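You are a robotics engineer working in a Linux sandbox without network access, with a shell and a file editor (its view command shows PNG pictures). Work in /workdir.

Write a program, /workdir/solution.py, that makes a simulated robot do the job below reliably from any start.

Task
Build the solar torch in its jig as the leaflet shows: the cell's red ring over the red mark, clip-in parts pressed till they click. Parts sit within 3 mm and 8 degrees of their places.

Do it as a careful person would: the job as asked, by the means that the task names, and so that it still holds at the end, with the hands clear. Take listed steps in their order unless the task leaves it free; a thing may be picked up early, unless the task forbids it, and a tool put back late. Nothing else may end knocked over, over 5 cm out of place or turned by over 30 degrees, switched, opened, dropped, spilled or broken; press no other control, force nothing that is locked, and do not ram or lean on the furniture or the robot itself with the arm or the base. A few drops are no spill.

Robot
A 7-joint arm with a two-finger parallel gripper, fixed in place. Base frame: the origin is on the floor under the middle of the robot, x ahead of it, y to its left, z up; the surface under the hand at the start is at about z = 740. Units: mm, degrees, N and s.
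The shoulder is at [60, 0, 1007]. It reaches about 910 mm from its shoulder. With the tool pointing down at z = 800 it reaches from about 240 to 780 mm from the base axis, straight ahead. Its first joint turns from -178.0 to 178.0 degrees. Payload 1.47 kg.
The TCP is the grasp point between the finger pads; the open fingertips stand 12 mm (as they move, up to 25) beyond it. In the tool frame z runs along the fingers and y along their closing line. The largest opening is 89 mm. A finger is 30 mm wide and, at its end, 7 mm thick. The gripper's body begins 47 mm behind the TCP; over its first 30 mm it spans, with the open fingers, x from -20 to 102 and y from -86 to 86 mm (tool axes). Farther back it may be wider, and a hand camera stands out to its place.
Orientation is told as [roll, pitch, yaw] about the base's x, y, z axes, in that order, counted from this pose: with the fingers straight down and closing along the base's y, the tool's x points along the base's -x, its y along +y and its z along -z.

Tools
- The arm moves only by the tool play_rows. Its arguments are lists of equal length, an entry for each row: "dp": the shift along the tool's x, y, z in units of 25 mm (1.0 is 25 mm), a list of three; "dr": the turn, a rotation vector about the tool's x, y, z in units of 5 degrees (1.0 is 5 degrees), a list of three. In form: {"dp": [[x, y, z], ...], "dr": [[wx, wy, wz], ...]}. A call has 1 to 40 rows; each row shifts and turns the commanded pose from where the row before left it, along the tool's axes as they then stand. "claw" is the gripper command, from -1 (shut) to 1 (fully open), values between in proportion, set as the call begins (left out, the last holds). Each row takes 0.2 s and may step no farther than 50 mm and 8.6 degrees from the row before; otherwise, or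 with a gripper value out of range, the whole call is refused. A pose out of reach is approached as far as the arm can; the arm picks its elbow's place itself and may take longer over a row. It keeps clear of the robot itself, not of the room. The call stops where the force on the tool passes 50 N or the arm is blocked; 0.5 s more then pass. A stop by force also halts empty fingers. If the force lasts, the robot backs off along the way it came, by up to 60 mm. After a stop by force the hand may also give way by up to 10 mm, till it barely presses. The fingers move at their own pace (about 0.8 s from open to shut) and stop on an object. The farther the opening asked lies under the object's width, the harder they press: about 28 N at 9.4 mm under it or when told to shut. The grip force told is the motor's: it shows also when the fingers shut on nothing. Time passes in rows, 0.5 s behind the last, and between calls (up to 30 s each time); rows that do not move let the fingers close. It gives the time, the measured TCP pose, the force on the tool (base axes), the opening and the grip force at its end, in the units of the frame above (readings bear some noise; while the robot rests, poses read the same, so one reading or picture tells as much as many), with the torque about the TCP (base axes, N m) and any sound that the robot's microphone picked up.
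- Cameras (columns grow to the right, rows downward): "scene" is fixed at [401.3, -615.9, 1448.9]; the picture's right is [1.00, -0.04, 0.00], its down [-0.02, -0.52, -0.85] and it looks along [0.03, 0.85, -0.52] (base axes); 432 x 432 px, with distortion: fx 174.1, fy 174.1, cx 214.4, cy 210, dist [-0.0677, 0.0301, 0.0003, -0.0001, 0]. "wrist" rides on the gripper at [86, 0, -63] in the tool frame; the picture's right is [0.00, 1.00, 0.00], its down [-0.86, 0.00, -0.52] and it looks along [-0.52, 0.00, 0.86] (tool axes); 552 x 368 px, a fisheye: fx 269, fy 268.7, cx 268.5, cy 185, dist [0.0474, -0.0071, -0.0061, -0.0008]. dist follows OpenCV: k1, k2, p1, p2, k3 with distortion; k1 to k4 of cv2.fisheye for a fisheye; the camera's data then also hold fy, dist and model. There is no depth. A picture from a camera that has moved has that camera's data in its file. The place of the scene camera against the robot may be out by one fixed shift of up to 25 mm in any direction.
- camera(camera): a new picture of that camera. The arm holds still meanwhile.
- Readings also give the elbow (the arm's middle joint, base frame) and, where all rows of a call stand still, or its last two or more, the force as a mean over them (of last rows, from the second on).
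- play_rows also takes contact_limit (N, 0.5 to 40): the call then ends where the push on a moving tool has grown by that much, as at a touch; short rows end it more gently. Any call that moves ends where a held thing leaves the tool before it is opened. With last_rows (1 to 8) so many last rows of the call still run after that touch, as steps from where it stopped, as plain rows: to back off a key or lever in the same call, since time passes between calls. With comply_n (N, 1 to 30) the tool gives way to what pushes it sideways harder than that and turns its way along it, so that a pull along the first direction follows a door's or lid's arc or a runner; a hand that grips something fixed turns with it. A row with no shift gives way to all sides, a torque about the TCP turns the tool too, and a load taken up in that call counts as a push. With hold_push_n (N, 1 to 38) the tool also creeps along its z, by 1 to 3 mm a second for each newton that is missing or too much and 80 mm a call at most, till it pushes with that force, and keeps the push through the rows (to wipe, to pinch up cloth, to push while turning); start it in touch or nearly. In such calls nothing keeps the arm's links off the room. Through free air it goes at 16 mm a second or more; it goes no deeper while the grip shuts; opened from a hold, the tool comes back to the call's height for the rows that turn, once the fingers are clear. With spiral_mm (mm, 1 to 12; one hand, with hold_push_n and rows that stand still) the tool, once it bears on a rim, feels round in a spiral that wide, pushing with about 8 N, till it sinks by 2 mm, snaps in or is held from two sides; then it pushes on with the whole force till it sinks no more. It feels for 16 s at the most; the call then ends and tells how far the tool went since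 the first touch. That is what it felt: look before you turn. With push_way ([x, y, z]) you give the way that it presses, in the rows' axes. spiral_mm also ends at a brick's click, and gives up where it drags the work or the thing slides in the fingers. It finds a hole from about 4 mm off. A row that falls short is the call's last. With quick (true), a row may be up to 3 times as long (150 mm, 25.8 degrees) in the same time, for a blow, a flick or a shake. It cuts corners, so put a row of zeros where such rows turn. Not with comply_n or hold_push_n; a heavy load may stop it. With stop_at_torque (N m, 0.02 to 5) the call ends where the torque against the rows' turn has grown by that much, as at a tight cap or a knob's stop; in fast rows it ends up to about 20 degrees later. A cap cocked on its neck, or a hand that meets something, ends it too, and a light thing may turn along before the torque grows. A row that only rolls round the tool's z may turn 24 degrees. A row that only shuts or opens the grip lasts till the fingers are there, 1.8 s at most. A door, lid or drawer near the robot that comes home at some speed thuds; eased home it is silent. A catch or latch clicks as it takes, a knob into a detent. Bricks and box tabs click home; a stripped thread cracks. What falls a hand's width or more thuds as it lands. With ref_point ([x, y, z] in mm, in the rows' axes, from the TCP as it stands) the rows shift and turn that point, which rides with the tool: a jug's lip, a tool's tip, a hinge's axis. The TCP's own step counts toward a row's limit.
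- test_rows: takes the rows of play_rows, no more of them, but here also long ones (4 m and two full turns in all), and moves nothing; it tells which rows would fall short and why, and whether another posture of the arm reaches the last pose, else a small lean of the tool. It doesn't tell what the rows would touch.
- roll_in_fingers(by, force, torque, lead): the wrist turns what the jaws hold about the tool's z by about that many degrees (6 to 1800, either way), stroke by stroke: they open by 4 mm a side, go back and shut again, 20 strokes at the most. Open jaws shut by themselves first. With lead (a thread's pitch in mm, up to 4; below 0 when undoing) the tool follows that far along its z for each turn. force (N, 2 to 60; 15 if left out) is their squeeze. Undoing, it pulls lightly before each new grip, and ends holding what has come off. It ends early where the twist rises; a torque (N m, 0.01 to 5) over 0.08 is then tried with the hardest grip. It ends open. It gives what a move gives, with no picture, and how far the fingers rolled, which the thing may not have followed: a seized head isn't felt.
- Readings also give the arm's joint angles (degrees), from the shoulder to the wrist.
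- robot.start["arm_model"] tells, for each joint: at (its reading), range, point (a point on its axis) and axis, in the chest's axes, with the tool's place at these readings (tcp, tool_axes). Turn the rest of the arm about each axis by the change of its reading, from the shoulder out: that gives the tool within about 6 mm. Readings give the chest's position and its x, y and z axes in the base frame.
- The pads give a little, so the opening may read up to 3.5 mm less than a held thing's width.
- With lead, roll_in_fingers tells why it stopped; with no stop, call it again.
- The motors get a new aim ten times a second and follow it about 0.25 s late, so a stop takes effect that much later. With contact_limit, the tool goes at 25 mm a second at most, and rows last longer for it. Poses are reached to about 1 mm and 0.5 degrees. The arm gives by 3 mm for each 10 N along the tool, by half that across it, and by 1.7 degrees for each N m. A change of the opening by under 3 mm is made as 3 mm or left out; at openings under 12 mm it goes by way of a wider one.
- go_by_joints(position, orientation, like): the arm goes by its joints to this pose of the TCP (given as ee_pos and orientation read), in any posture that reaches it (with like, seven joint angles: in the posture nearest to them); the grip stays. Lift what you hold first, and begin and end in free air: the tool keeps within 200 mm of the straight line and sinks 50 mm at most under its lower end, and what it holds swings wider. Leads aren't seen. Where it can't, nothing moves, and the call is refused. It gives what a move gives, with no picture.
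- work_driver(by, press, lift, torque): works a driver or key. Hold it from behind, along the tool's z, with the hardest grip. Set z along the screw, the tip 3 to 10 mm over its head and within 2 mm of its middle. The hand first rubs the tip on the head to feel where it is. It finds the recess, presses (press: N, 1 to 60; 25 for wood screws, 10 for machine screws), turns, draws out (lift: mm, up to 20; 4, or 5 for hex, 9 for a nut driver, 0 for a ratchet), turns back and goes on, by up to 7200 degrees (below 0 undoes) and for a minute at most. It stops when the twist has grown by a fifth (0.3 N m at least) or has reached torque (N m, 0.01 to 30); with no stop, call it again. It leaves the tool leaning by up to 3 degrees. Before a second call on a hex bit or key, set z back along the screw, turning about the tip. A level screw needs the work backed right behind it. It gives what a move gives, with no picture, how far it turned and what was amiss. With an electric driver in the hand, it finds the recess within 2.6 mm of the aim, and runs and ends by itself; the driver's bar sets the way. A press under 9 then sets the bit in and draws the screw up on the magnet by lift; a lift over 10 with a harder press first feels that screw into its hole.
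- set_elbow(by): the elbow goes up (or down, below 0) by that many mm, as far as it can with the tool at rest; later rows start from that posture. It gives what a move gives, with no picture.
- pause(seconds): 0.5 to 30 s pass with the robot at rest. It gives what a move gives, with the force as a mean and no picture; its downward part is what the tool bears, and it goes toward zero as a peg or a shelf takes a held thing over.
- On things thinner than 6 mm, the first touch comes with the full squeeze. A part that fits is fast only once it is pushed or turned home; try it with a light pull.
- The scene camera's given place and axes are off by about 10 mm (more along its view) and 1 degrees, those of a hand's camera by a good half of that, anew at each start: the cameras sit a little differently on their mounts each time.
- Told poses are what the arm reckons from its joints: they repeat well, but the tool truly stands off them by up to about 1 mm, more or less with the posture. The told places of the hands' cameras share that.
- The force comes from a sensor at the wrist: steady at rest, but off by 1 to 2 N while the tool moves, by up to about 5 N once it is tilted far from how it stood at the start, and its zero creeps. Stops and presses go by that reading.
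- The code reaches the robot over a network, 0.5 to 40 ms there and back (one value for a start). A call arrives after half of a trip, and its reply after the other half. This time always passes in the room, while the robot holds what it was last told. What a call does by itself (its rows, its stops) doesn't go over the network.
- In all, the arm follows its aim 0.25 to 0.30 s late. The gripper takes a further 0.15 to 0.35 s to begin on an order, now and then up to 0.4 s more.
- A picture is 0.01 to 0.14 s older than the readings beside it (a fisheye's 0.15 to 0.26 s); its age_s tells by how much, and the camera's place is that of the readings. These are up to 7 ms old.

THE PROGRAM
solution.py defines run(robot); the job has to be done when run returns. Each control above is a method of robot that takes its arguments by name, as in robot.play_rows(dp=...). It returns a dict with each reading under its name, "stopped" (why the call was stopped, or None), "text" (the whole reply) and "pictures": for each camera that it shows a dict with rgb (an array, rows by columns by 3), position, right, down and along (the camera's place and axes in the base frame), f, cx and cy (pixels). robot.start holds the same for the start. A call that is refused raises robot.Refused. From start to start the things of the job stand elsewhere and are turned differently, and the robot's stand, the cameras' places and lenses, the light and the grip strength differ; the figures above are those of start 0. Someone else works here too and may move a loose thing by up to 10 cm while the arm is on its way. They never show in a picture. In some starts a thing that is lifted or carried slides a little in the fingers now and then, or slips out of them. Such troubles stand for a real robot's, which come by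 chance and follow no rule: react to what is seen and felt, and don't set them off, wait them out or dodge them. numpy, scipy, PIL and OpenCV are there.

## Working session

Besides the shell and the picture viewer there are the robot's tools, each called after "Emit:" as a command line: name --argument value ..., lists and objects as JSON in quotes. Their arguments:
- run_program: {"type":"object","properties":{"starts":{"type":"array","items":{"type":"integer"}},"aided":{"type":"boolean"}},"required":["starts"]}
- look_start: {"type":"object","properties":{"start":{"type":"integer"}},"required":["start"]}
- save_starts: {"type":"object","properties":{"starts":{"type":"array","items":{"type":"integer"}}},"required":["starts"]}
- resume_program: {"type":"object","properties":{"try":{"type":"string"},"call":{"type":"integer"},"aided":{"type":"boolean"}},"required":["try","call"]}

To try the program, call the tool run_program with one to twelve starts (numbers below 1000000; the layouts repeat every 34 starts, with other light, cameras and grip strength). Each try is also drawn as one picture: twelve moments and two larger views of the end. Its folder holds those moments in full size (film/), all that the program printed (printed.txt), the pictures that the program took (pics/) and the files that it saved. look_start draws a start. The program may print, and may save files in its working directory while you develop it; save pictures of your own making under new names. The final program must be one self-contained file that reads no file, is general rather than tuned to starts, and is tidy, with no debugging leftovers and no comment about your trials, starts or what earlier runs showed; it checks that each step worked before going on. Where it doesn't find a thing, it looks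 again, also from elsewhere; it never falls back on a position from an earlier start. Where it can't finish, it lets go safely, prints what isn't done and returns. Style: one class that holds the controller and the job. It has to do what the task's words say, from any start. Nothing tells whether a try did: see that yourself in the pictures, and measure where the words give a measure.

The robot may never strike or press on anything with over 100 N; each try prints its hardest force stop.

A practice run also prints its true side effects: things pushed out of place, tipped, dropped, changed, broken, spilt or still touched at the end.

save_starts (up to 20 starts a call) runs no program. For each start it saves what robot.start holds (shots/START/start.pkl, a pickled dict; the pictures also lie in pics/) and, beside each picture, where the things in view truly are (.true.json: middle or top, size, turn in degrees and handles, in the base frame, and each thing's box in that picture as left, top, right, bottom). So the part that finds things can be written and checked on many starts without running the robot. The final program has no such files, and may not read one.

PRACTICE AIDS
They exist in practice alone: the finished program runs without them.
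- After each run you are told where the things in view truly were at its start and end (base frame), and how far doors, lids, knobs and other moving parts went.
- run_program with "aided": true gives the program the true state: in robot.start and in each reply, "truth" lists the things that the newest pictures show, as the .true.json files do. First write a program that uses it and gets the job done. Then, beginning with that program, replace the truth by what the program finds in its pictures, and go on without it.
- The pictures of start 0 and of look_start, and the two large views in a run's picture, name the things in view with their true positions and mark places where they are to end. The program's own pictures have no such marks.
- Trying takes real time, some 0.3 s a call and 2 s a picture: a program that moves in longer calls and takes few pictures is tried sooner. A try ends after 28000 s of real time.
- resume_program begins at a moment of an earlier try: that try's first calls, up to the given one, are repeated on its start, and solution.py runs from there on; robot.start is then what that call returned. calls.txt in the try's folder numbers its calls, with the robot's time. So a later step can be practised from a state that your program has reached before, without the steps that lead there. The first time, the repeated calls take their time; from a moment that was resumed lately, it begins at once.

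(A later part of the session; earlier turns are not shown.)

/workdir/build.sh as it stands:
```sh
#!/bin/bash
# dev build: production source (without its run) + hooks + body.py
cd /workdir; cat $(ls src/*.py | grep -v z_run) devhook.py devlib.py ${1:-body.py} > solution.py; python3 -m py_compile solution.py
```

```bash
cd /workdir; cat src/e_survey.py
```

```text
    # ------------------------------------------------------------------------------ the survey

    def things(self, *left_out):
        return [(FIGURES[name], frame) for name, frame in self.where.items() if name not in left_out]

    def plan(self, views, images, centre, height, extent, step=2.0):
        """A map from above, merged from an image for each of several views."""
        frame = centre @ shift(z=self.table + height - centre[2, 3])
        ranges = (-extent[0], extent[0]), (-extent[1], extent[1])
        maps = [plan_view(view, image, frame, *ranges, step) for view, image in zip(views, images)]
        return sum(part * seen for part, seen in maps) / (sum(seen for _, seen in maps) + 1e-3)

    def match(self, views, images, outline, centre, height, extent, angles, count=1):
        """The best places for an outline round a centre: the score and the frame on the bench of each."""
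        matches = best_matches(self.plan(views, images, centre, height, extent), outline, angles, count, 2.0)
        return [(score, centre @ pose((2.0 * column - extent[0], 2.0 * row - extent[1], self.table - centre[2, 3]), angle))
                for score, column, row, angle in matches]

    def camera_over(self, point, height, yaw, pitch=0.0, ahead=0.0):
        """The tool's pose with the camera this high over the bench and a point this far ahead of it."""
        goal = hand((0, 0, 0), yaw, pitch)
        eye = np.array([*point[:2], self.table + height]) - ahead * turn([0, 0, yaw])[:, 0]
        goal[:3, 3] = eye - goal[:3, :3] @ CAMERA[:3, 3]
        return goal

    def bench_bearing(self):
        """The direction in which the bench lies, from the pictures of the start."""
        pictures = self.robot.start["pictures"]
        views = [self.plain_view(pictures["scene"]), self.wrist_view(pictures["wrist"], self.tool[:3, 3], self.gap)]
        bench = self.plan(views, [cover(view, "bench") for view in views], pose(), 0, (700, 700), 10.0)
        xs, ys = np.meshgrid(np.arange(-700, 700, 10.0), np.arange(-700, 700, 10.0))
        weight = bench * (np.abs(np.hypot(xs, ys) - 550) < 150)
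        return float(np.degrees(np.arctan2((weight * ys).sum(), (weight * xs).sum())))

    def spot_jig(self, views, centre):
        (score, frame), = self.match(views, [cover(view, "grey") for view in views], rectangle(107, 39), centre, 8,
                                     (300, 400), range(0, 180, 3))
        if score < 0.7:
            return None
        plate = self.fit(views[-1:], [self.target(JIG_PLATE, frame, (10, 10, 8, 0, 0, 5))], (8, 5, 3))
        fits = [self.fit(views[-1:], [self.target(JIG, plate.frame @ pose(yaw=yaw), (3, 3, 3, 0, 0, 1))], (2, 2))
                for yaw in (0, 180)]
        best = max(fits, key=lambda fit: fit.score)
        return best.frame if plate.score > 0.4 and best.score > 0.3 else None

    def find_jig(self):
        """Sweeps the bench from above till the jig shows."""
        bearing = self.bench_bearing()
        for count, offset in enumerate((0, 18, -18, 36, -36, 54, -54)):
            centre = pose(yaw=bearing + offset) @ shift(x=600)
            goal = self.camera_over(centre[:3, 3], 320, bearing + offset + 180, 18, -20)
            if count == 0:
                self.swing_to(hand(goal[:3, 3], bearing + 180))
            self.move(goal)
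            found = self.spot_jig([self.look()], centre)
            if found is not None and np.linalg.norm(found[:2, 3] - centre[:2, 3]) < 220:
                self.jig = found @ shift(z=self.table - found[2, 3])
                return
        raise Trouble("the jig was not found")

    def calibrate(self):
        """Looks at the jig from all round, fits the camera's mount and the jig's place, and returns the pictures."""
        middle, views = self.jig[:3, 3], []
        first = heading(self.jig)
        if wrap(first - azimuth(middle)) < 0:
            first += 180
        for yaw, pitch, height, ahead in ((-45, 0, 190, 60), (0, 28, 200, 0), (0, 0, 150, 85), (90, 0, 150, 55),
                                          (90, 28, 200, 0), (180, 0, 150, 85), (180, 28, 200, 0), (225, 0, 190, 60)):
            self.move(self.camera_over(middle, height, first + yaw, pitch, ahead))
            views.append(self.look())
        plate = self.target(JIG_PLATE, self.jig, (20, 20, 0, 0, 0, 5))
        self.fit(views, [plate], (30, 22, 14, 8, 4), calibrate=True)
        jig = self.fit(views, [self.target(JIG, plate.frame, (5, 5, 3, 0, 0, 2))], (4, 3, 2, 2), calibrate=True)
        if jig.score < 0.35:
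            raise Trouble("the camera could not be set up on the jig")
        self.jig, self.table = jig.frame, jig.frame[2, 3]
        return views

    def feel_height(self):
        """Touches the jig's plate with the fingertips and corrects the heights that the camera gave."""
        error = self.touch(self.jig @ hand((-25, 0, 8 + tip_depth(0)), 180))
        if abs(error) > 3:
            self.survey()
            raise Miss("something lies on the jig")
        lift = shift(z=error)
        self.mount, self.jig, self.table = inverse(lift) @ self.mount, lift @ self.jig, self.table + error
        self.where = {name: lift @ frame for name, frame in self.where.items()}
        self.note("height", round(error, 2))

    def overview(self):
        """Three pictures from above that cover the kit."""
        spots = [apply(self.jig, (x, 0, 0)) for x in (-190, 0, 190)]
        if np.linalg.norm(spots[0] - self.tool[:3, 3]) > np.linalg.norm(spots[2] - self.tool[:3, 3]):
            spots.reverse()
        self.set_gap(OPEN)
        views = []
        for spot in spots:
            self.travel(self.camera_over(spot, 300, heading(self.jig) - 90, 18, 105))
            views.append(self.look())
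        return views

    def survey(self, closer=()):
        """Finds the holder, the leaflet and the parts that are still loose, and maps what else is on the bench."""
        views = self.overview()
        self.where["jig"] = self.jig
        self.spot_holder(views)
        edge = self.where["holder"] @ shift(y=120)
        (_, frame), = self.match(views, [cover(view, "other") for view in views], rectangle(210, 12),
                                 pose(edge[:3, 3], heading(self.jig)), 0, (340, 66), range(-9, 10))
        self.where["leaflet"] = frame @ shift(y=-14)
        for name in ("yellow shell", "green shell", "push button", "reflector"):
            if name not in self.done:
                self.where.pop(name, None)
        for name in ("yellow shell", "green shell", "push button", "reflector"):
            if name not in self.done:
                seen = views + list(closer) * (name in ROUND)
                self.leads[name] = [fit.frame for fit in self.spot(name, seen, self.jig @ shift(y=50), (340, 240))]
                if self.leads[name]:
                    self.where[name] = self.leads[name][0]
        self.map_bench(views)
        return views

    def spot_holder(self, views):
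        (score, frame), = self.match(views, [cover(view, "grey") for view in views], rectangle(120, 45),
                                     self.jig @ shift(y=160), 14, (280, 160), range(-24, 25, 3))
        holder = self.fit(views, [self.target(HOLDER, frame, (8, 8, 0, 0, 0, 4))], (8, 5, 3, 2))
        if score < 0.6 or holder.score < 0.3:
            raise Trouble("the parts holder was not found")
        self.where["holder"] = holder.frame
        for name, spec in PARTS.items():
            if spec.home is not None and name not in self.taken:
                self.where[name] = holder.frame @ spec.home

    def map_bench(self, views):
        """Notes where the bench is bare, and where things stand that are no part of the job."""
        xs, ys = np.meshgrid(np.arange(-400, 400, 4.0), np.arange(-260, 260, 4.0))
        self.cells = apply(self.jig, np.dstack([xs, ys, 0 * xs]))
        maps = [[plan_view(view, image, self.jig, (-400, 400), (-260, 260), 4.0)[0]
                 for image in (cover(view, "bench") * view.clear, unknown(view, self.things()))] for view in views]
        self.bare = cv2.medianBlur((np.max([bench for bench, _ in maps], 0) > 0.5).astype(np.uint8), 3)
        strange = (1 - self.bare) * (np.max([new for _, new in maps], 0) > 0.5)
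        for figure, frame in self.things():
            local = apply(inverse(frame), self.cells)
            for body in figure.bulk:
                low, high = body.corners.min(0)[:2] - 14, body.corners.max(0)[:2] + 14
                strange[((local[..., :2] > low) & (local[..., :2] < high)).all(2)] = 0
        strange = cv2.morphologyEx(strange, cv2.MORPH_OPEN, np.ones((4, 4))) * (ys > -120)
        outline = self.cells[(strange - cv2.erode(strange, np.ones((3, 3)))) > 0]
        self.clutter = np.vstack([outline + UP * height for height in (5, 20, 38)])

    # --------------------------------------------------------------------------- finding a part

    def spot(self, name, views, centre, extent):
        """The fits of a part at the places where it may lie in these pictures, the likeliest first."""
        spec = PARTS[name]
        if spec.colour is None:
            fields = [unexplained(view, self.things(name)) for view in views]
            images = [np.linalg.norm(field, axis=2) for field in fields]
        else:
            alike = [(FIGURES[other], frame) for other, frame in self.where.items() if other != name
                     and (other == "leaflet" or other in PARTS and PARTS[other].colour == spec.colour)]
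            fields = images = [cover(view, spec.colour) * unknown(view, alike) for view in views]
        angles = [0] if name in ROUND else range(0, 180, 4)
        blobs = [(score * self.belonging(name, frame), frame)
                 for score, frame in self.match(views, images, spec.outline, centre, 14, extent, angles, 24)]
        fits = []
        for score, frame in sorted(blobs, key=lambda blob: -blob[0])[:5]:
            near = best_views(views, frame[:3, 3] + 14 * UP)
            if score >= 0.05 and near:
                close = [views[k] for k in near]
                fit = self.best_fit(name, close, self.guesses(name, close, [fields[k] for k in near], frame))
                fit.rank = score ** 0.25 * fit.score * self.belonging(name, fit.frame)
                fits.append(fit)
        return sorted((fit for fit in fits if fit.rank > 0.1), key=lambda fit: -fit.rank)

    def guesses(self, name, views, fields, blob):
        """Rough frames of a part that shows as a blob on the map of the bench."""
        spec, astray = PARTS[name], name in self.astray
        if spec.colour is None:
            return search_cup(views, fields, blob[:3, 3], 45 if astray else 15)
        flips = (0,) if name in ROUND else (0, 180)
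        frames = [blob @ pose((x, 0, self.support(blob[:3, 3])), yaw) @ spec.rest for yaw in flips for x in (-7, 0, 7)]
        if astray and len(views) > 1:
            heights = np.vstack([body.corners for body in spec.figure.bulk])[:, 2]
            middle = (heights.min() + heights.max()) / 2 * ("shell" in name or name in ROUND)
            frames += [frame @ pose(rotation=turn([roll, 0, 0]) @ turn([0, 0, yaw])) @ shift(z=-middle)
                       for frame in search_outline(views, fields, spec.outline, blob[:3, 3])
                       for yaw in flips for roll in (0, -20, 20)]
        return frames

    def best_fit(self, name, views, guesses):
        """The best fit from several rough places, shaken a little so that it settles on the right edges."""
        best = max((self.refine(name, views, guess) for guess in guesses), key=lambda fit: fit.score)
        if name == "reflector" or name in self.astray:
            for nudge in (shift(1.5), shift(-1.5), shift(z=2), shift(z=-2), pose(yaw=5), pose(yaw=-5), pose(pitch=5),
                          pose(pitch=-5), pose()):
                best = max(best, self.refine(name, views, best.frame @ nudge), key=lambda fit: fit.score)
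        return best

    def belonging(self, name, frame):
        """From 0 to 1: how likely a thing at this place is the part and not a like one of a neighbouring kit."""
        x, y, _ = apply(inverse(self.jig), frame[:3, 3])
        return np.interp(abs(x), (262, 290, 360), (1, 0.3, 0) if name in ROUND else (1, 0.8, 0.5)) * (-230 < y < 260)

    def support(self, point):
        """The height over the bench of the plate that lies under a point."""
        for name, (x, y, top) in (("jig", (107, 39, 8)), ("holder", (120, 45, 14))):
            if (np.abs(apply(inverse(self.where[name]), point)[:2]) < (x, y)).all():
                return top
        return 0

    def refine(self, name, views, frame):
        """Fits a part to the pictures from a rough place."""
        screens = [(FIGURES[other], self.where[other]) for other in ("jig", "holder", "green shell", "yellow shell")
                   if other in self.where and other not in self.done and not ("shell" in name and "shell" in other)]
        if name == "reflector":
            target = self.target(REFLECTOR, frame, (3, 3, 3, 0, 8, 8), frame)
        elif name in self.astray and len(views) > 1:
            target = self.target(PARTS[name].figure, frame, (4, 4, 4, 8 * (name != "cell"), 6, 4), frame)
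        else:
            rise = 3 * (name in ROUND and len(views) > 1)
            target = self.target(PARTS[name].figure, frame, (5, 5, rise, 0, 0, 4 * (name not in ROUND)))
        fit = self.fit(views, [target], (7, 4, 2.5, 2)[name == "reflector":], screens)
        if name in ("cell", "reflector"):
            fit.frame = along_axis(fit.frame[:3, 3], fit.frame[:3, 0])
        lowest = min(apply(fit.frame, body.corners)[:, 2].min() for body in fit.figure.bulk) - self.table
        highest = 65 if name in self.astray else 25
        fit.score *= np.interp(lowest, (-10, -4, highest, highest + 15), (0, 1, 1, 0))
        if name == "reflector":
            behind = fit.points[:, 0] < -5
            fit.score *= min(1, (fit.matched[behind].sum() + 2) / (behind.sum() + 4) / 0.45)
        return fit

    def view_of(self, point, yaw, ahead):
        """A picture from the upright hand with a point this far ahead of the camera."""
        for height in (183, 220, 260, 300):
            goal = self.camera_over(point, height, yaw, 0, ahead)
            if self.passes([goal]):
                break
        self.travel(goal)
        return self.look()

    def close_views(self, name, frame):
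        if name == "reflector" or name in self.astray:
            yaws = heading(self.jig) - 90 + np.array([-115, 0, 115]) * np.copysign(1, wrist_angle(self.tool))
            return [self.view_of(apply(frame, (-8 * (name == "reflector"), 0, 0)), yaw, 80) for yaw in yaws]
        if name == "push button":
            yaws = heading(self.jig) - 90 + np.array([-90, 90]) * np.copysign(1, wrist_angle(self.tool))
            return [self.view_of(frame[:3, 3], yaw, 60) for yaw in yaws]
        ahead = {"lens": 90, "green shell": 70, "yellow shell": 70}.get(name, 40)
        return [self.view_of(frame[:3, 3], heading(frame) + self.side(name), ahead)]

    @staticmethod
    def side(name):
        """The hand's yaw against a part: the camera stands over the torch's head, but over its body for the lens."""
        return 0 if name == "lens" else 180

    def find(self, name):
        """A part's exact frame. It looks where the part was last seen, then round about, then over the whole bench."""
        leads, surveys = [self.where[name]] if name in self.where else [], 0
        for _ in range(10):
            if not leads:
                surveys += 1
                if surveys > 2:
                    break
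                self.astray.add(name)
                views = self.survey()
                leads = [fit.frame for fit in self.spot(name, views, self.jig @ shift(y=50), (340, 240))[:2]] + [self.jig]
            lead = leads.pop(0)
            self.set_gap(OPEN)
            views = self.close_views(name, lead)
            best = self.best_fit(name, views, [lead])
            if best.score < SURE[name] + 0.15 * (len(views) > 2):
                nearby = self.spot(name, views, lead @ pose(rotation=lead[:3, :3].T), (150, 150))
                best = max([best] + nearby[:1], key=lambda fit: fit.score)
            moved = inverse(lead) @ best.frame
            self.note("looked", name, round(best.score, 2), sh(inverse(self.jig) @ best.frame))
            if np.linalg.norm(moved[:3, 3]) > 25 or (len(views) == 1 and abs(heading(moved)) > 25):
                if best.score > 0.7 * SURE[name]:
                    leads.insert(0, best.frame)
            elif best.score >= SURE[name]:
                self.where[name] = self.ring_ahead(views, best.frame) if name == "cell" else best.frame
                return self.where[name]
        raise Trouble(f"the {name} was not found")

    @staticmethod
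    def ring_ahead(views, frame):
        """The cell's frame with x towards its red ring."""
        ahead, behind = (sum(sample(cue(view, "red"), pixels(view, apply(frame, [(x, y, 8) for y in (-4, 0, 4)]))).sum()
                             for view in views) for x in (23, -23))
        return frame if ahead > behind else frame @ pose(yaw=180)
```

```bash
cd /workdir; cat src/f_handle.py
```

```text
    # ------------------------------------------------------------------------ choosing a grip

    def surroundings(self, *left_out, extra=()):
        """All that the hand must not touch."""
        bench = [box((-450, 450), (-300, 300), (-20, 0))], self.jig
        return gather([bench, *((figure.bulk, frame) for figure, frame in self.things(*left_out)), *extra], self.clutter)

    def choose(self, grips, worlds):
        """The cheapest grip that leaves room round the hand, else the one with the most room.

        A grip has a cost, a pose of the tool, the width that is held and the opening on the way there.
        """
        hands, best = {}, (-np.inf, None)
        for grip in sorted(grips, key=lambda grip: grip.cost):
            for gap in (grip.opening, grip.width):
                if gap not in hands:
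                    hands[gap] = gather([(gripper(gap), pose())])
            room = distance(worlds[grip.width], hands[grip.opening], grip.tool)
            if room > best[0]:
                room = min(room, distance(worlds[grip.width], hands[grip.width], grip.tool))
            if room > best[0] and self.reachable(grip.tool):
                best = room, grip
                if room > 2.4:
                    break
        return best

    def reachable(self, goal):
        """Whether the arm can lean the hand into a pose."""
        if np.linalg.norm(yaw_and_lean(goal)[1]) < 12:
            return True
        above = self.backed(goal)
        path = self.path_to(above, 60) + self.path_to(goal, 60, above)
        path = path[::-1][::len(path) // 40 + 1][::-1]
        reply = self.robot.test_rows(**self.rows(path))
        return "would fall short" not in reply

    def backed(self, goal):
        """A pose drawn back along the fingers to the height for travel."""
        return goal @ shift(z=min(-20, (self.table + CLEAR_HEIGHT - goal[2, 3]) / goal[2, 2]))

    @staticmethod
    def grip(cost, tool, width, room=12.0, direct=True):
        return SimpleNamespace(cost=cost + abs(wrist_angle(tool)) / 400, tool=tool, width=width, opening=width + room,
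                               direct=direct)

    def plain_grips(self, name, frame):
        """Grips square to a part. A button that is taken off-centre or high up has to be laid down and taken again."""
        spec, button = PARTS[name], name == "push button"
        turns = range(0, 360, 15) if button else (0, 180)
        slides = (0, -6, 6, -10.5, 10.5) if button or name in self.astray else (0, -10, 10) if "shell" in name else (0,)
        rises = (0, 2, 3.7) if button else (0, 1.2) if name == "solar panel" else (0, 8) if name == "green shell" else (0,)
        grips = []
        for yaw, slide, rise, room in product(turns, slides, rises, (12, 7)):
            tool = hand((spec.along + slide, 0, spec.tips + rise + tip_depth(spec.width)), self.side(name))
            tool = frame @ (pose(yaw=yaw) @ tool if name in ROUND else tool @ pose(yaw=yaw))
            direct = not (button and (slide or rise))
            cost = (yaw != 0 and not button) + abs(slide) / 5 + 2 * rise + (12 - room) / 3 + 5 * (not direct)
            if -tool[2, 2] > np.cos(np.radians(LEAN)):
                grips.append(self.grip(cost, tool, spec.width, room, direct))
        return grips

    def reflector_grips(self, frame):
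        """Grips across the rim or the neck. Only one square to the axis, across the rim, can set it in the torch."""
        grips = []
        for (along, width), spin, slant, side, offset, room in product(
                ((0, 45.6), (-21.7, 16.0)), range(0, 360, 15), (-45, -32, -16, 0, 16, 32, 45, 60, 75),
                (0, 180), (0, -11, 11), (12, 6)):
            tool = (frame @ pose(rotation=turn([spin, 0, 0])) @ hand((along, 0, 0), 0, slant) @ pose(yaw=side)
                    @ shift(x=offset, z=3.5 - tip_depth(width)))
            if -tool[2, 2] < np.cos(np.radians(LEAN + 1)):
                continue
            lean = np.linalg.norm(yaw_and_lean(tool)[1])
            direct = along == slant == offset == 0
            cost = 0 if direct else 10 + max(0, 32 - slant - LEAN) / 15 + abs(offset) / 20 + (along != 0)
            grips.append(self.grip(cost + lean / 30 + abs(tool[2, 1]) * 3 + (12 - room) / 4, tool, width, room, direct))
        return grips

    def plan_grip(self, name, frame, left_out=()):
        """The room round the best grip for a part, and that grip."""
        if name != "reflector":
            return self.choose(self.plain_grips(name, frame), {PARTS[name].width: self.surroundings(name, *left_out)})
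        rim, _, bowl = REFLECTOR.bulk
        shrunk = solid(bowl.corners * [1, 0.85, 0.85] + [3, 0, 0])
        return self.choose(self.reflector_grips(frame),
                           {45.6: self.surroundings(name, *left_out),
                            16.0: self.surroundings(name, *left_out, extra=[([rim, shrunk], frame)])})

    # ------------------------------------------------------------------------ holding a part

    def pick(self, name, frame, grip):
        """Takes a part and lifts it."""
        self.set_gap(grip.opening)
        self.travel(self.backed(grip.tool))
        self.move(grip.tool @ shift(z=-45), 15)
        last = self.refine(name, [self.look()], frame)
        self.note("last look", sh(inverse(frame) @ last.frame), round(last.score, 2))
        if last.score < 0.5 * SURE[name] or np.linalg.norm(last.frame[:3, 3] - frame[:3, 3]) > 4:
            raise Miss(f"the {name} is no longer where it was")
        if name == "lens" and frame[:3, 0] @ grip.tool[:3, 0] > 0:
            frame = frame @ pose(yaw=180)
        self.close_on(name, grip)
        self.holding = SimpleNamespace(name=name, grip=grip, frame=self.squared(inverse(self.tool) @ frame, name))
        self.taken.add(name)
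        self.astray.discard(name)
        del self.where[name]
        self.move(shift(z=25) @ self.tool, 5)
        self.check_grip()

    def close_on(self, name, grip):
        """Feels the open fingers down round a part and shuts them on it."""
        self.zero = self.force.copy()
        met = self.feel(grip.tool @ shift(z=-6), step=3)
        if not met:
            self.align(grip.tool @ shift(z=-6))
            met = self.feel(grip.tool, step=1.5) and (inverse(grip.tool) @ self.tool)[2, 3] < -1.5
        if met:
            raise Miss(f"the fingers met something on the way to the {name}")
        self.set_gap(grip.width - PARTS[name].squeeze)
        self.play([], 2)
        if not self.grips(grip.width):
            self.set_gap(grip.opening)
            raise Miss(f"the fingers did not get hold of the {name}")

    @staticmethod
    def squared(held, name):
        """A part's frame in the tool once the pads have centred it and turned it flat to them."""
        if name == "push button":
            ahead = unit(np.cross([0, 1, 0], held[:3, 2]))
            return pose(held[:3, 3] * [1, 0, 1], rotation=np.column_stack([ahead, [0, 1, 0], np.cross(ahead, [0, 1, 0])]))
        ahead = unit(held[:3, 0] * [1, 0, 1])
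        across = np.array([0, -np.sign(ahead[0]), 0])
        return pose(held[:3, 3] * [1, 0, 1], rotation=np.column_stack([ahead, across, np.cross(ahead, across)]))

    def grips(self, width):
        return -3.5 < self.gap - width < 2.5 and self.reply["finger_force"] > 5

    def check_grip(self):
        if not self.grips(self.holding.grip.width):
            raise Miss(f"the {self.holding.name} has left the fingers")

    def check_held(self):
        """Looks at the held part, and follows it if it has slid down or swung between the fingers."""
        self.check_grip()
        held, view = self.holding, self.look()
        spec, swings = PARTS[held.name], held.name in SWINGING
        if spec.width < 15:
            view.rgb = 24 * np.sqrt(view.rgb)       # a small part lies in the shadow of the fingers
        pivot, slack, fits = shift(z=tip_depth(self.gap) - 4), (1, 0.5, 2.5, 0.3, 4 if swings else 0.3, 0.3), []
        for drop, swing in product((0, 3, 6), (0, -7, 7, -14, 14, -21, 21) if swings else (0,)):
            start = pivot @ pose((0, 0, drop), pitch=swing) @ inverse(pivot) @ held.frame
            fit = self.fit([view], [self.target(spec.in_hand or spec.figure, start, slack, pivot, True)])
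            slide = inverse(pivot) @ fit.frame @ inverse(held.frame) @ pivot
            fit.drop, fit.swing = slide[2, 3], abs(turn_vector(slide[:3, :3])[1])
            fits.append(fit)
        best = max(fits, key=lambda fit: fit.score - 0.02 * abs(fit.drop) - 0.006 * fit.swing)
        self.note("held", held.name, round(best.drop, 1), round(best.swing, 1), round(best.score, 2))
        if best.score < 0.2:
            raise Miss(f"the {held.name} does not sit right in the fingers")
        if best.drop > 2 or best.swing > 3.5:
            held.frame = best.frame
        if held.name == "reflector" and abs(elevation(held.frame[:3, 0])) > 8:
            raise Miss("the reflector has swung in the fingers")

    def release(self, room=9.0):
        """Opens the fingers a little and draws them back."""
        self.set_gap(self.holding.grip.width + room)
        self.holding = None
        self.move(self.tool @ shift(z=-35), 5)

    def free_spot(self):
        """The place on the bare bench, in front of the jig, with the most room round it."""
        bare = self.bare.copy()
        for figure, frame in self.things():
            for body in figure.bulk:
                corners = (apply(inverse(self.jig) @ frame, body.corners)[:, :2] + [400, 260]) / 4
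                cv2.fillConvexPoly(bare, cv2.convexHull(corners.astype(np.int32)), 0)
        room = 4 * cv2.distanceTransform(bare, cv2.DIST_L2, 5)
        away = np.linalg.norm(self.cells - apply(self.jig, (0, -105, 0)), axis=2)
        return self.cells.reshape(-1, 3)[np.argmax(np.minimum(room, 65) - 0.1 * away)]

    def set_aside(self):
        """Lays what the hand holds on the bare bench, the way it rests. The lens goes back into its slot."""
        held, spot = self.holding, self.free_spot()
        spec, options = PARTS[held.name], []
        for yaw in heading(self.jig) + np.array([0, 180, 45, 135, 225, 315]):
            frame = pose(spot, yaw) @ spec.rest
            if held.name == "reflector":
                upright = elevation(DOWN @ held.frame[:3, 0])
                frame = pose(spot, yaw, -np.clip(32, upright - LEAN, upright + LEAN))
                frame[2, 3] += self.table - min(apply(frame, body.corners)[:, 2].min() for body in spec.figure.bulk)
            options.append(self.grip(len(options) // 2, frame @ inverse(held.frame), held.grip.width, 9))
        _, grip = self.choose(options, {held.grip.width: self.surroundings()})
        goal = held.grip.tool if held.name == "lens" else (grip or options[0]).tool
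        self.travel(shift(z=30) @ goal, 25)
        self.check_grip()
        self.zero = self.force.copy()
        self.feel(shift(z=5) @ goal, 2, 3) or self.feel(shift(z=-6) @ goal, 1.5, 0.7)
        self.where[held.name] = self.tool @ held.frame
        self.release()

    def take(self, name):
        """Finds a part and picks it up, after putting aside a loose part that leaves the fingers no room."""
        frame = self.find(name)
        room, grip = self.plan_grip(name, frame)
        self.note("grip", name, round(room, 1), grip and (grip.direct, grip.width, grip.opening, yaw_and_lean(grip.tool)))
        for other in LOOSE:
            if room < 1.5 and other != name and other in self.where and other not in self.done:
                if self.plan_grip(name, frame, [other])[0] > room + 0.7:
                    self.put_away(other)
                    frame = self.find(name)
                    room, grip = self.plan_grip(name, frame)
        if room < 0.3:
            raise Trouble(f"the fingers have no room at the {name}")
        self.pick(name, frame, grip)

    def put_away(self, name):
        frame = self.find(name)
        room, grip = self.plan_grip(name, frame)
        self.note("away", name, round(room, 1), grip and (grip.direct, grip.width, grip.opening, yaw_and_lean(grip.tool)))
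        if room < 0.3:
            raise Trouble(f"the {name} is in the way and the fingers have no room at it")
        self.pick(name, frame, grip)
        self.set_aside()

    def fetch(self, name):
        """Takes a part in a grip that can set it in the torch."""
        for _ in range(4):
            self.take(name)
            if self.holding.grip.direct:
                return
            self.set_aside()
        raise Trouble(f"the {name} could not be turned for the torch")
```

```bash
cd /workdir; cat src/g_job.py src/z_run.py devhook.py full.py
```

```text
    # ---------------------------------------------------------------------------- the assembly

    def clear_jig(self):
        """Puts aside the small parts that lie on the jig or close by it."""
        room = gather([([box((-112, 112), (-50, 50), (0, 60))], self.jig)])
        for name in ("reflector", "push button"):
            if name in self.where and distance(room, gather([(FIGURES[name].bulk, pose())]), self.where[name]) < 8:
                self.put_away(name)
        self.feel_height()
        self.torch = self.jig @ shift(-0.8, 0, 40)

    def measure_torch(self, shell):
        """Looks where the torch stands, as it has a little play in the jig, and returns the picture."""
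        self.set_gap(OPEN)
        view = self.view_of(apply(self.torch, (20, 0, 0)), heading(self.torch) + 180, 65)
        inside = [(PARTS[name].figure, self.torch @ PARTS[name].seat) for name in self.done
                  if list(PARTS).index(name) > list(PARTS).index(shell)]
        fit = self.fit([view], [self.target(PARTS[shell].figure, self.torch, (1.5, 1.5, 0, 0, 0, 0.7))], (4, 2.5, 2), inside)
        self.note("torch", sh(inverse(self.jig) @ fit.frame), round(fit.score, 2))
        if fit.score > 0.4:
            self.torch = fit.frame
        return view

    def seat_for(self, name, held):
        """A part's seat; of the like turns of a symmetric part, the one that suits the way it is held."""
        seat = self.torch @ PARTS[name].seat
        if name in ("switch board", "solar panel", "push button"):
            return max((seat, seat @ pose(yaw=180)), key=lambda frame: (frame @ inverse(held))[:3, 0] @ self.torch[:3, 0])
        return seat

    def insert(self, name):
        """Lowers the held part into its seat, feeling round where it stands on something."""
        spec, held = PARTS[name], self.holding
        seat = self.seat_for(name, held.frame)
        self.travel(shift(z=spec.hover + 22) @ seat @ inverse(held.frame), 25)
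        for dx, dy in SEARCH:
            self.check_held()
            goal = seat @ shift(dx, dy) @ inverse(held.frame)
            self.zero = self.force.copy()
            if self.feel(shift(z=spec.hover) @ goal, step=3):
                raise Miss(f"the {name} met something over its seat")
            self.align(shift(z=spec.hover) @ goal)
            self.zero = self.force.copy()
            self.feel(shift(z=-2.5) @ goal)
            self.check_grip()
            height = (self.tool @ held.frame)[2, 3] - seat[2, 3]
            tips = apply(self.tool, [(x, 0, tip_depth(self.gap)) for x in (-15, 15)])[:, 2].min() - self.torch[2, 3]
            self.note("lowered", dx, dy, sh(inverse(seat) @ self.tool @ held.frame), round(tips, 1), self.reply.get("heard"))
            if height < spec.gate or (spec.ledge is not None and tips < spec.ledge + 1.4):
                self.move(self.tool @ shift(z=-0.4))
                self.where[name] = seat
                return
            self.move(shift(z=spec.hover + 5 - height) @ self.tool, 3)
        raise Miss(f"the {name} does not go into its seat")

    def lies_in_seat(self, name, frame, height):
        """Whether a part's frame is that of its seat, or stands straight over it by no more than a height."""
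        off = inverse(self.torch @ PARTS[name].seat) @ frame
        if name in ("switch board", "solar panel") and abs(heading(off)) > 90:
            off = off @ pose(yaw=180)
        skew = np.degrees(np.arccos(np.clip(off[2, 2] if name == "push button" else off[0, 0], -1, 1)))
        return np.linalg.norm(off[:2, 3]) < 2.5 and off[2, 3] < height and skew < 6

    def stands_home(self, name):
        """Touches a part from above, presses a clip-in part till it clicks, and tells whether it is down."""
        spec, down = PARTS[name], True
        for x, top, yaw in spec.tops:
            height = first = self.touch(self.torch @ hand((x, 0, top + tip_depth(0)), yaw))
            if spec.clips and height < 9:
                height -= self.press(36)
            self.note("top", name, round(first, 1), round(height, 1), self.snaps)
            self.move(shift(z=14) @ self.tool, 5)
            down &= abs(height) < 1.7
        return down and (self.snaps > 0 or not spec.clips)

    def looks_home(self, name):
        """Whether a picture shows the part in its seat."""
        view = self.measure_torch("yellow shell" if "yellow shell" in self.done + [name] else "green shell")
        seat = self.torch @ PARTS[name].seat
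        fit = self.fit([view], [self.target(PARTS[name].figure, seat, (2, 2, 1, 1, 2, 2))], (4, 2.5, 2))
        self.note("seated", name, sh(inverse(seat) @ fit.frame), round(fit.score, 2))
        return bool(PARTS[name].tops) or (fit.score > 0.3 and self.lies_in_seat(name, fit.frame, 2))

    def install(self, name):
        """Sets a part in the torch, unless it has come to lie there already, and checks that it is home."""
        if not (name in self.astray and self.lies_in_seat(name, self.find(name), 7)):
            self.fetch(name)
            self.insert(name)
            self.release()
        if not (self.stands_home(name) and self.looks_home(name)):
            self.astray.add(name)
            raise Miss(f"the {name} is not home")
        self.done.append(name)
        self.where.update({other: self.torch @ PARTS[other].seat for other in self.done})

    # --------------------------------------------------------------------------------- the job

    def free_hand(self):
        """Lays down what the hand still holds and draws it back from the bench."""
        held = self.holding
        if held is not None and not self.grips(held.grip.width):
            below = apply(self.tool @ held.frame, (0, 0, 0))
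            self.where[held.name] = pose((*below[:2], self.table), heading(self.tool @ held.frame)) @ PARTS[held.name].rest
            self.astray.add(held.name)
            self.holding = None
        if self.tool[2, 3] < self.table + CLEAR_HEIGHT - 20:
            self.move(self.backed(self.tool), 10)
        if self.holding is not None:
            self.set_aside()

    def attempt(self, step, *arguments):
        """Does a step; after a mishap it frees the hand and begins the step anew."""
        for _ in range(6):
            try:
                self.free_hand()
                return step(*arguments)
            except Miss as mishap:
                print(f"Trying again: {mishap}.")
        raise Trouble("a step failed again and again")

    def build(self):
        try:
            self.attempt(self.find_jig)
            self.attempt(self.survey, self.attempt(self.calibrate))
            self.attempt(self.clear_jig)
            for name in PARTS:
                self.snaps = 0
                self.attempt(self.install, name)
            print("The torch is built.")
        except (Trouble, self.robot.Refused) as trouble:
            print(f"Stopped: {trouble}. Not fitted: {', '.join(name for name in PARTS if name not in self.done)}.")
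        try:
            self.attempt(self.set_gap, OPEN)
            self.move(shift(z=50) @ self.tool)
        except (Trouble, self.robot.Refused) as trouble:
            print(f"The hand could not be drawn clear: {trouble}.")


def run(robot):
    TorchBuilder(robot).build()


import pickle as _pk, sys as _sys, os as _os
class _Counting:
    def __init__(s,r,n=0): s.r=r; s.n=n; s.start=r.start; s.Refused=r.Refused; s.trace=[]
    def __getattr__(s,k):
        f=getattr(s.r,k)
        def g(**kw):
            d=f(**kw); s.n+=1
            if k!='camera': s.trace.append((s.n,k,{a:b for a,b in kw.items() if a not in('dp','dr')},{a:b for a,b in d.items() if a not in('pictures','truth')}))
            return d
        return g
class Dev(TorchBuilder):
    log=None
    def __init__(self,robot):
        super().__init__(_Counting(robot)); self.log=[]; self.notes=[]; self.truth={}; self.marks={}
    def look(self):
        d=self.robot.camera(camera="wrist"); p=d["pictures"]["wrist"]
        tag=getattr(self,'tag',None) or '/'.join(_sys._getframe(k).f_code.co_name for k in (2,1))
        self.log.append(dict(tag=tag,pic=p,pos=self.tool[:3,3].copy(),gap=self.gap,truth=d.get('truth'),mount=self.mount.copy(),t=self.reply['time'],n=self.robot.n))
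        self.truth={**self.truth,**{t['name']:t for t in d.get('truth') or []}}
        return self.wrist_view(p,self.tool[:3,3],self.gap)
    def state(self):
        import copy
        return copy.deepcopy({k:v for k,v in self.__dict__.items() if k not in('robot','log','marks','reply','views','notes')})
    def mark(self,name):
        self.marks[name]=(self.robot.n,self.state()); print('MARK',name,self.robot.n,'t',self.reply['time'])
    def restore(self,run,name):
        n,st=_pk.load(open(f'/workdir/runs/{run}/log.pkl','rb'))['marks'][name]
        self.__dict__.update(st); self.robot.n=n
    def note(self,*w):
        self.notes.append(f"{self.robot.n} "+' '.join(str(x) for x in w))
    def attempt(self,step,*a):
        def logged(*a):
            try: return step(*a)
            except Trouble as e: self.note('!!',type(e).__name__,e); raise
        r=super().attempt(logged,*a)
        self.marks[a[0] if a and isinstance(a[0],str) else step.__name__]=(self.robot.n,self.state()); return r
    def say(self,what,ref=None):
        f=self.tool if ref is None else inverse(ref)@self.tool
        y,l=yaw_and_lean(f); extra=[w for w in self.reply['text'].split('\n') if 'heard' in w or 'stopp' in w]
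        print(self.robot.n,what,f[:3,3].round(2),'yaw',round(y,2),'lean',l[:2].round(2),'F',(self.force-self.zero).round(1),'gap',self.gap,*extra)
    def dump(self):
        _pk.dump(dict(log=self.log,state=self.state(),marks=self.marks,trace=self.robot.trace,notes=self.notes),open('log.pkl','wb'))
def sh(f): return '(%.1f %.1f %.1f y%.1f p%.1f r%.1f)'%(*f[:3,3],heading(f),-np.degrees(np.arcsin(f[2,0])),np.degrees(np.arctan2(f[2,1],f[2,2])))
np.set_printoptions(suppress=True,precision=2)
def run(robot):
    b=Dev(robot)
    try: b.build()
    finally: b.dump()
```

```bash
cd /workdir; ./build.sh full.py && echo ok; cat notes.py; cat lk.py; cat tr.py; ls runs | tail -5
```

```text
ok
import pickle,sys,glob,re
for r in sorted(glob.glob(f'/workdir/runs/{sys.argv[1]}*/log.pkl')):
    d=pickle.load(open(r,'rb')); print('==',r.split('/')[3])
    N=[n for n in d['notes'] if len(sys.argv)<3 or re.search(sys.argv[2],n)]
    print('\n'.join(N[-int(sys.argv[3]):] if len(sys.argv)>3 else N))
import sys
from dev import *
b,vs=loadlog('runs/'+sys.argv[1]); idx=eval(sys.argv[2]) if len(sys.argv)>2 else range(len(vs))
S=float(sys.argv[3]) if len(sys.argv)>3 else 1.5
x0,x1,y0,y1=eval(sys.argv[4]) if len(sys.argv)>4 else (170,370,0,368)
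ims=[cv2.resize(raw(vs[i],.8)[y0:y1,x0:x1],None,fx=S,fy=S,interpolation=cv2.INTER_CUBIC) for i in idx]
print(len(vs),grid(ims,int(sys.argv[5]) if len(sys.argv)>5 else len(ims),'a'))
import pickle,sys
d=pickle.load(open(f'/workdir/runs/{sys.argv[1]}/log.pkl','rb'))
a,b=(int(sys.argv[2]),int(sys.argv[3])) if len(sys.argv)>3 else (d['trace'][-int(sys.argv[2])][0],9999)
for n,k,kw,r in d['trace']:
    if a<=n<=b and 'ee_pos' in r: print(n,k[:4],{a:round(b,2) if isinstance(b,float) else b for a,b in kw.items()},r['ee_pos'],r['orientation'],r.get('mean force',r['force']),r['finger_gap'],r['finger_force'],(r['stopped'] or '')[:70],r.get('heard') or '')
print([(i,l['n'],l['tag'].split('/')[0]) for i,l in enumerate(d['log']) if a-30<=l['n']<=b])
030_start18
030_start19
030_start20
030_start21
030_start22
```

Emit:
run_program --starts '[17,18,19,21]' --aided true

```text
start 17: the program ran to its end; ended at 737 s after 368 calls; force stops 0; side effects: none; picture: runs/031_start17/film.png
truly, at the start (base frame, mm): green torch shell middle [625.0, 167.0, 751.0], turned 29.0 degrees; switch board middle [725.0, -39.0, 769.0], turned -91.0 degrees; reflector cup middle [663.0, -262.0, 753.0], turned -158.0 degrees; torch lens middle [714.0, -148.0, 766.0], turned -91.0 degrees; torch cell middle [682.0, 32.0, 758.0], turned 89.0 degrees; yellow torch shell middle [528.0, -200.0, 753.0], turned -39.0 degrees; narrow solar panel middle [729.0, 31.0, 764.0], turned -91.0 degrees; blue terminal block middle [552.0, -329.0, 755.0], turned -90.0 degrees; yellow fuse middle [552.0, -379.0, 755.0], turned -90.0 degrees; relay middle [607.0, -330.0, 761.0], turned -90.0 degrees; grey terminal block middle [607.0, -379.0, 755.0], turned -90.0 degrees; green terminal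 block middle [552.0, -430.0, 755.0], turned 90.0 degrees; capacitor middle [662.0, -330.0, 765.0], turned -90.0 degrees
truly, at the end (base frame, mm): green torch shell middle [558.0, -22.0, 768.0], turned -90.0 degrees; yellow torch shell middle [558.0, -22.0, 793.0], turned -90.0 degrees; narrow solar panel middle [558.0, 15.0, 799.0], turned -89.0 degrees; push button middle [558.0, -36.0, 802.0], turned -55.0 degrees; torch parts holder middle [705.0, -43.0, 759.0], turned -91.0 degrees; torch leaflet middle [894.0, -59.0, 873.0], turned -88.0 degrees; mirror disc middle [522.0, 286.0, 748.0], turned -90.0 degrees; light bar middle [617.0, 304.0, 769.0], turned -90.0 degrees; thumb bolt middle [723.0, 301.0, 814.0], turned -90.0 degrees; light bar middle [617.0, 346.0, 769.0], turned -90.0 degrees; component holder middle [607.0, -380.0, 746.0], turned -90.0 degrees; lantern globe middle [522.0, 368.0, 777.0], turned -90.0 degrees; thumb bolt middle [723.0, 353.0, 814.0], turned -90.0 degrees; light bar holder middle [617.0, 367.0, 749.0], turned -90.0 degrees; light bar middle [617.0, 388.0, 769.0], turned -90.0 degrees
The torch is built.

start 18: the program ran to its end; ended at 669 s after 334 calls; force stops 0; side effects: none; picture: runs/031_start18/film.png
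truly, at the start (base frame, mm): green torch shell middle [534.0, 248.0, 751.0], turned -3.0 degrees; switch board middle [697.0, 74.0, 769.0], turned -87.0 degrees; reflector cup middle [567.0, 105.0, 761.0], turned -110.0 degrees; torch lens middle [693.0, -35.0, 766.0], turned -87.0 degrees; torch cell middle [649.0, 142.0, 758.0], turned 93.0 degrees; yellow torch shell middle [521.0, -119.0, 753.0], turned -17.0 degrees; narrow solar panel middle [696.0, 144.0, 764.0], turned -87.0 degrees; mirror disc middle [522.0, 386.0, 748.0], turned -90.0 degrees; lantern globe middle [522.0, 468.0, 777.0], turned -90.0 degrees; light bar middle [617.0, 405.0, 769.0], turned -90.0 degrees; light bar middle [617.0, 447.0, 769.0], turned -90.0 degrees; thumb bolt middle [723.0, 402.0, 814.0], turned -90.0 degrees; lamp core middle [522.0, 543.0, 759.0], turned -82.0 degrees
truly, at the end (base frame, mm): green torch shell middle [557.0, 78.0, 768.0], turned -89.0 degrees; torch lens middle [558.0, 2.0, 780.0], turned -88.0 degrees; yellow torch shell middle [557.0, 78.0, 793.0], turned -89.0 degrees; narrow solar panel middle [556.0, 115.0, 799.0], turned -89.0 degrees; push button middle [615.0, 182.0, 745.0], turned 140.0 degrees; torch parts holder middle [677.0, 68.0, 759.0], turned -87.0 degrees; thumb bolt middle [723.0, 402.0, 814.0], turned -90.0 degrees; torch leaflet middle [868.0, 98.0, 873.0], turned -86.0 degrees; light bar middle [617.0, 405.0, 769.0], turned -90.0 degrees; mirror disc middle [522.0, 386.0, 748.0], turned -90.0 degrees; thumb bolt middle [723.0, 454.0, 814.0], turned -90.0 degrees; light bar holder middle [617.0, 468.0, 749.0], turned -90.0 degrees; lantern globe middle [522.0, 468.0, 777.0], turned -90.0 degrees; bolt holder middle [722.0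, 478.0, 756.0], turned -90.0 degrees; relay middle [607.0, -229.0, 761.0], turned -90.0 degrees; capacitor middle [662.0, -229.0, 765.0], turned -90.0 degrees
Trying again: the arm was stopped: stopped in row 14: the held thing left the tool; the commanded pose is now the measured one.
Stopped: the fingers have no room at the push button. Not fitted: push button.

start 19: the program ran to its end; ended at 649 s after 326 calls; force stops 0; side effects: none; picture: runs/031_start19/film.png
truly, at the start (base frame, mm): green torch shell middle [551.0, 391.0, 751.0], turned 16.0 degrees; switch board middle [701.0, 178.0, 769.0], turned -90.0 degrees; reflector cup middle [560.0, -51.0, 753.0], turned -116.0 degrees; torch lens middle [694.0, 68.0, 766.0], turned -90.0 degrees; torch cell middle [657.0, 247.0, 758.0], turned 90.0 degrees; yellow torch shell middle [607.0, 6.0, 753.0], turned 3.0 degrees; narrow solar panel middle [703.0, 248.0, 764.0], turned -90.0 degrees; push button middle [593.0, 101.0, 753.0], turned -150.0 degrees; torch parts holder middle [681.0, 172.0, 759.0], turned -90.0 degrees; blue terminal block middle [552.0, -129.0, 755.0], turned -90.0 degrees; relay middle [607.0, -129.0, 761.0], turned -90.0 degrees; yellow fuse middle [552.0, -179.0, 755.0], turned -90.0 degrees; capacitor middle [662.0, -129.0, 765.0], turned -90.0 degrees; grey terminal block middle [607.0, -179.0, 755.0], turned -90.0 degrees; component holder middle [607.0, -179.0, 746.0], turned -90.0 degrees; mirror disc middle [522.0, 486.0, 748.0], turned -90.0 degrees
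truly, at the end (base frame, mm): green torch shell middle [558.0, 178.0, 768.0], turned -90.0 degrees; yellow torch shell middle [558.0, 178.0, 793.0], turned -90.0 degrees; narrow solar panel middle [558.0, 215.0, 799.0], turned -90.0 degrees; push button middle [558.0, 163.0, 802.0], turned 179.0 degrees; torch parts holder middle [682.0, 172.0, 759.0], turned -90.0 degrees; torch leaflet middle [879.0, 230.0, 873.0], turned -89.0 degrees; mirror disc middle [522.0, 486.0, 748.0], turned -90.0 degrees; light bar middle [617.0, 505.0, 769.0], turned -90.0 degrees; thumb bolt middle [723.0, 502.0, 814.0], turned -90.0 degrees; light bar middle [617.0, 547.0, 769.0], turned -90.0 degrees; component holder middle [607.0, -179.0, 746.0], turned -90.0 degrees; lantern globe middle [522.0, 568.0, 777.0], turned -90.0 degrees; thumb bolt middle [723.0, 554.0, 814.0], turned -90.0 degrees; light bar holder middle [617.0, 568.0, 749.0], turned -90.0 degrees; light bar middle [617.0, 589.0, 769.0], turned -90.0 degrees
The torch is built.

start 21: the program ran to its end; ended at 723 s after 360 calls; force stops 0; side effects: none; picture: runs/031_start21/film.png
truly, at the start (base frame, mm): green torch shell middle [393.0, -569.0, 751.0], turned -107.0 degrees; switch board middle [173.0, -643.0, 769.0], turned 175.0 degrees; reflector cup middle [51.0, -558.0, 753.0], turned 170.0 degrees; torch cell middle [247.0, -605.0, 758.0], turned -5.0 degrees; yellow torch shell middle [-37.0, -614.0, 753.0], turned -97.0 degrees; narrow solar panel middle [243.0, -651.0, 764.0], turned 175.0 degrees; lantern globe middle [568.0, -472.0, 777.0], turned 180.0 degrees; mirror disc middle [486.0, -472.0, 748.0], turned -180.0 degrees; lamp core middle [643.0, -472.0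, 759.0], turned -172.0 degrees; light bar middle [504.0, -567.0, 769.0], turned -180.0 degrees
truly, at the end (base frame, mm): green torch shell middle [177.0, -508.0, 768.0], turned -180.0 degrees; yellow torch shell middle [177.0, -508.0, 793.0], turned -180.0 degrees; narrow solar panel middle [214.0, -507.0, 799.0], turned -180.0 degrees; push button middle [163.0, -508.0, 802.0], turned 124.0 degrees; torch parts holder middle [170.0, -622.0, 759.0], turned 175.0 degrees; torch leaflet middle [147.0, -825.0, 873.0], turned -177.0 degrees; blue terminal block middle [-129.0, -502.0, 755.0], turned 180.0 degrees; relay middle [-130.0, -557.0, 761.0], turned 180.0 degrees; mirror disc middle [486.0, -472.0, 748.0], turned -180.0 degrees; capacitor middle [-130.0, -612.0, 765.0], turned -180.0 degrees; light bar middle [504.0, -567.0, 769.0], turned -180.0 degrees; thumb bolt middle [501.0, -673.0, 814.0], turned -180.0 degrees; grey terminal block middle [-179.0, -557.0, 755.0], turned 180.0 degrees; light bar middle [546.0, -567.0, 769.0], turned -180.0 degrees; component holder middle [-180.0, -557.0, 746.0], turned -180.0 degrees; capacitor middle [-180.0, -612.0, 765.0], turned 0.0 degrees
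The torch is built.
```

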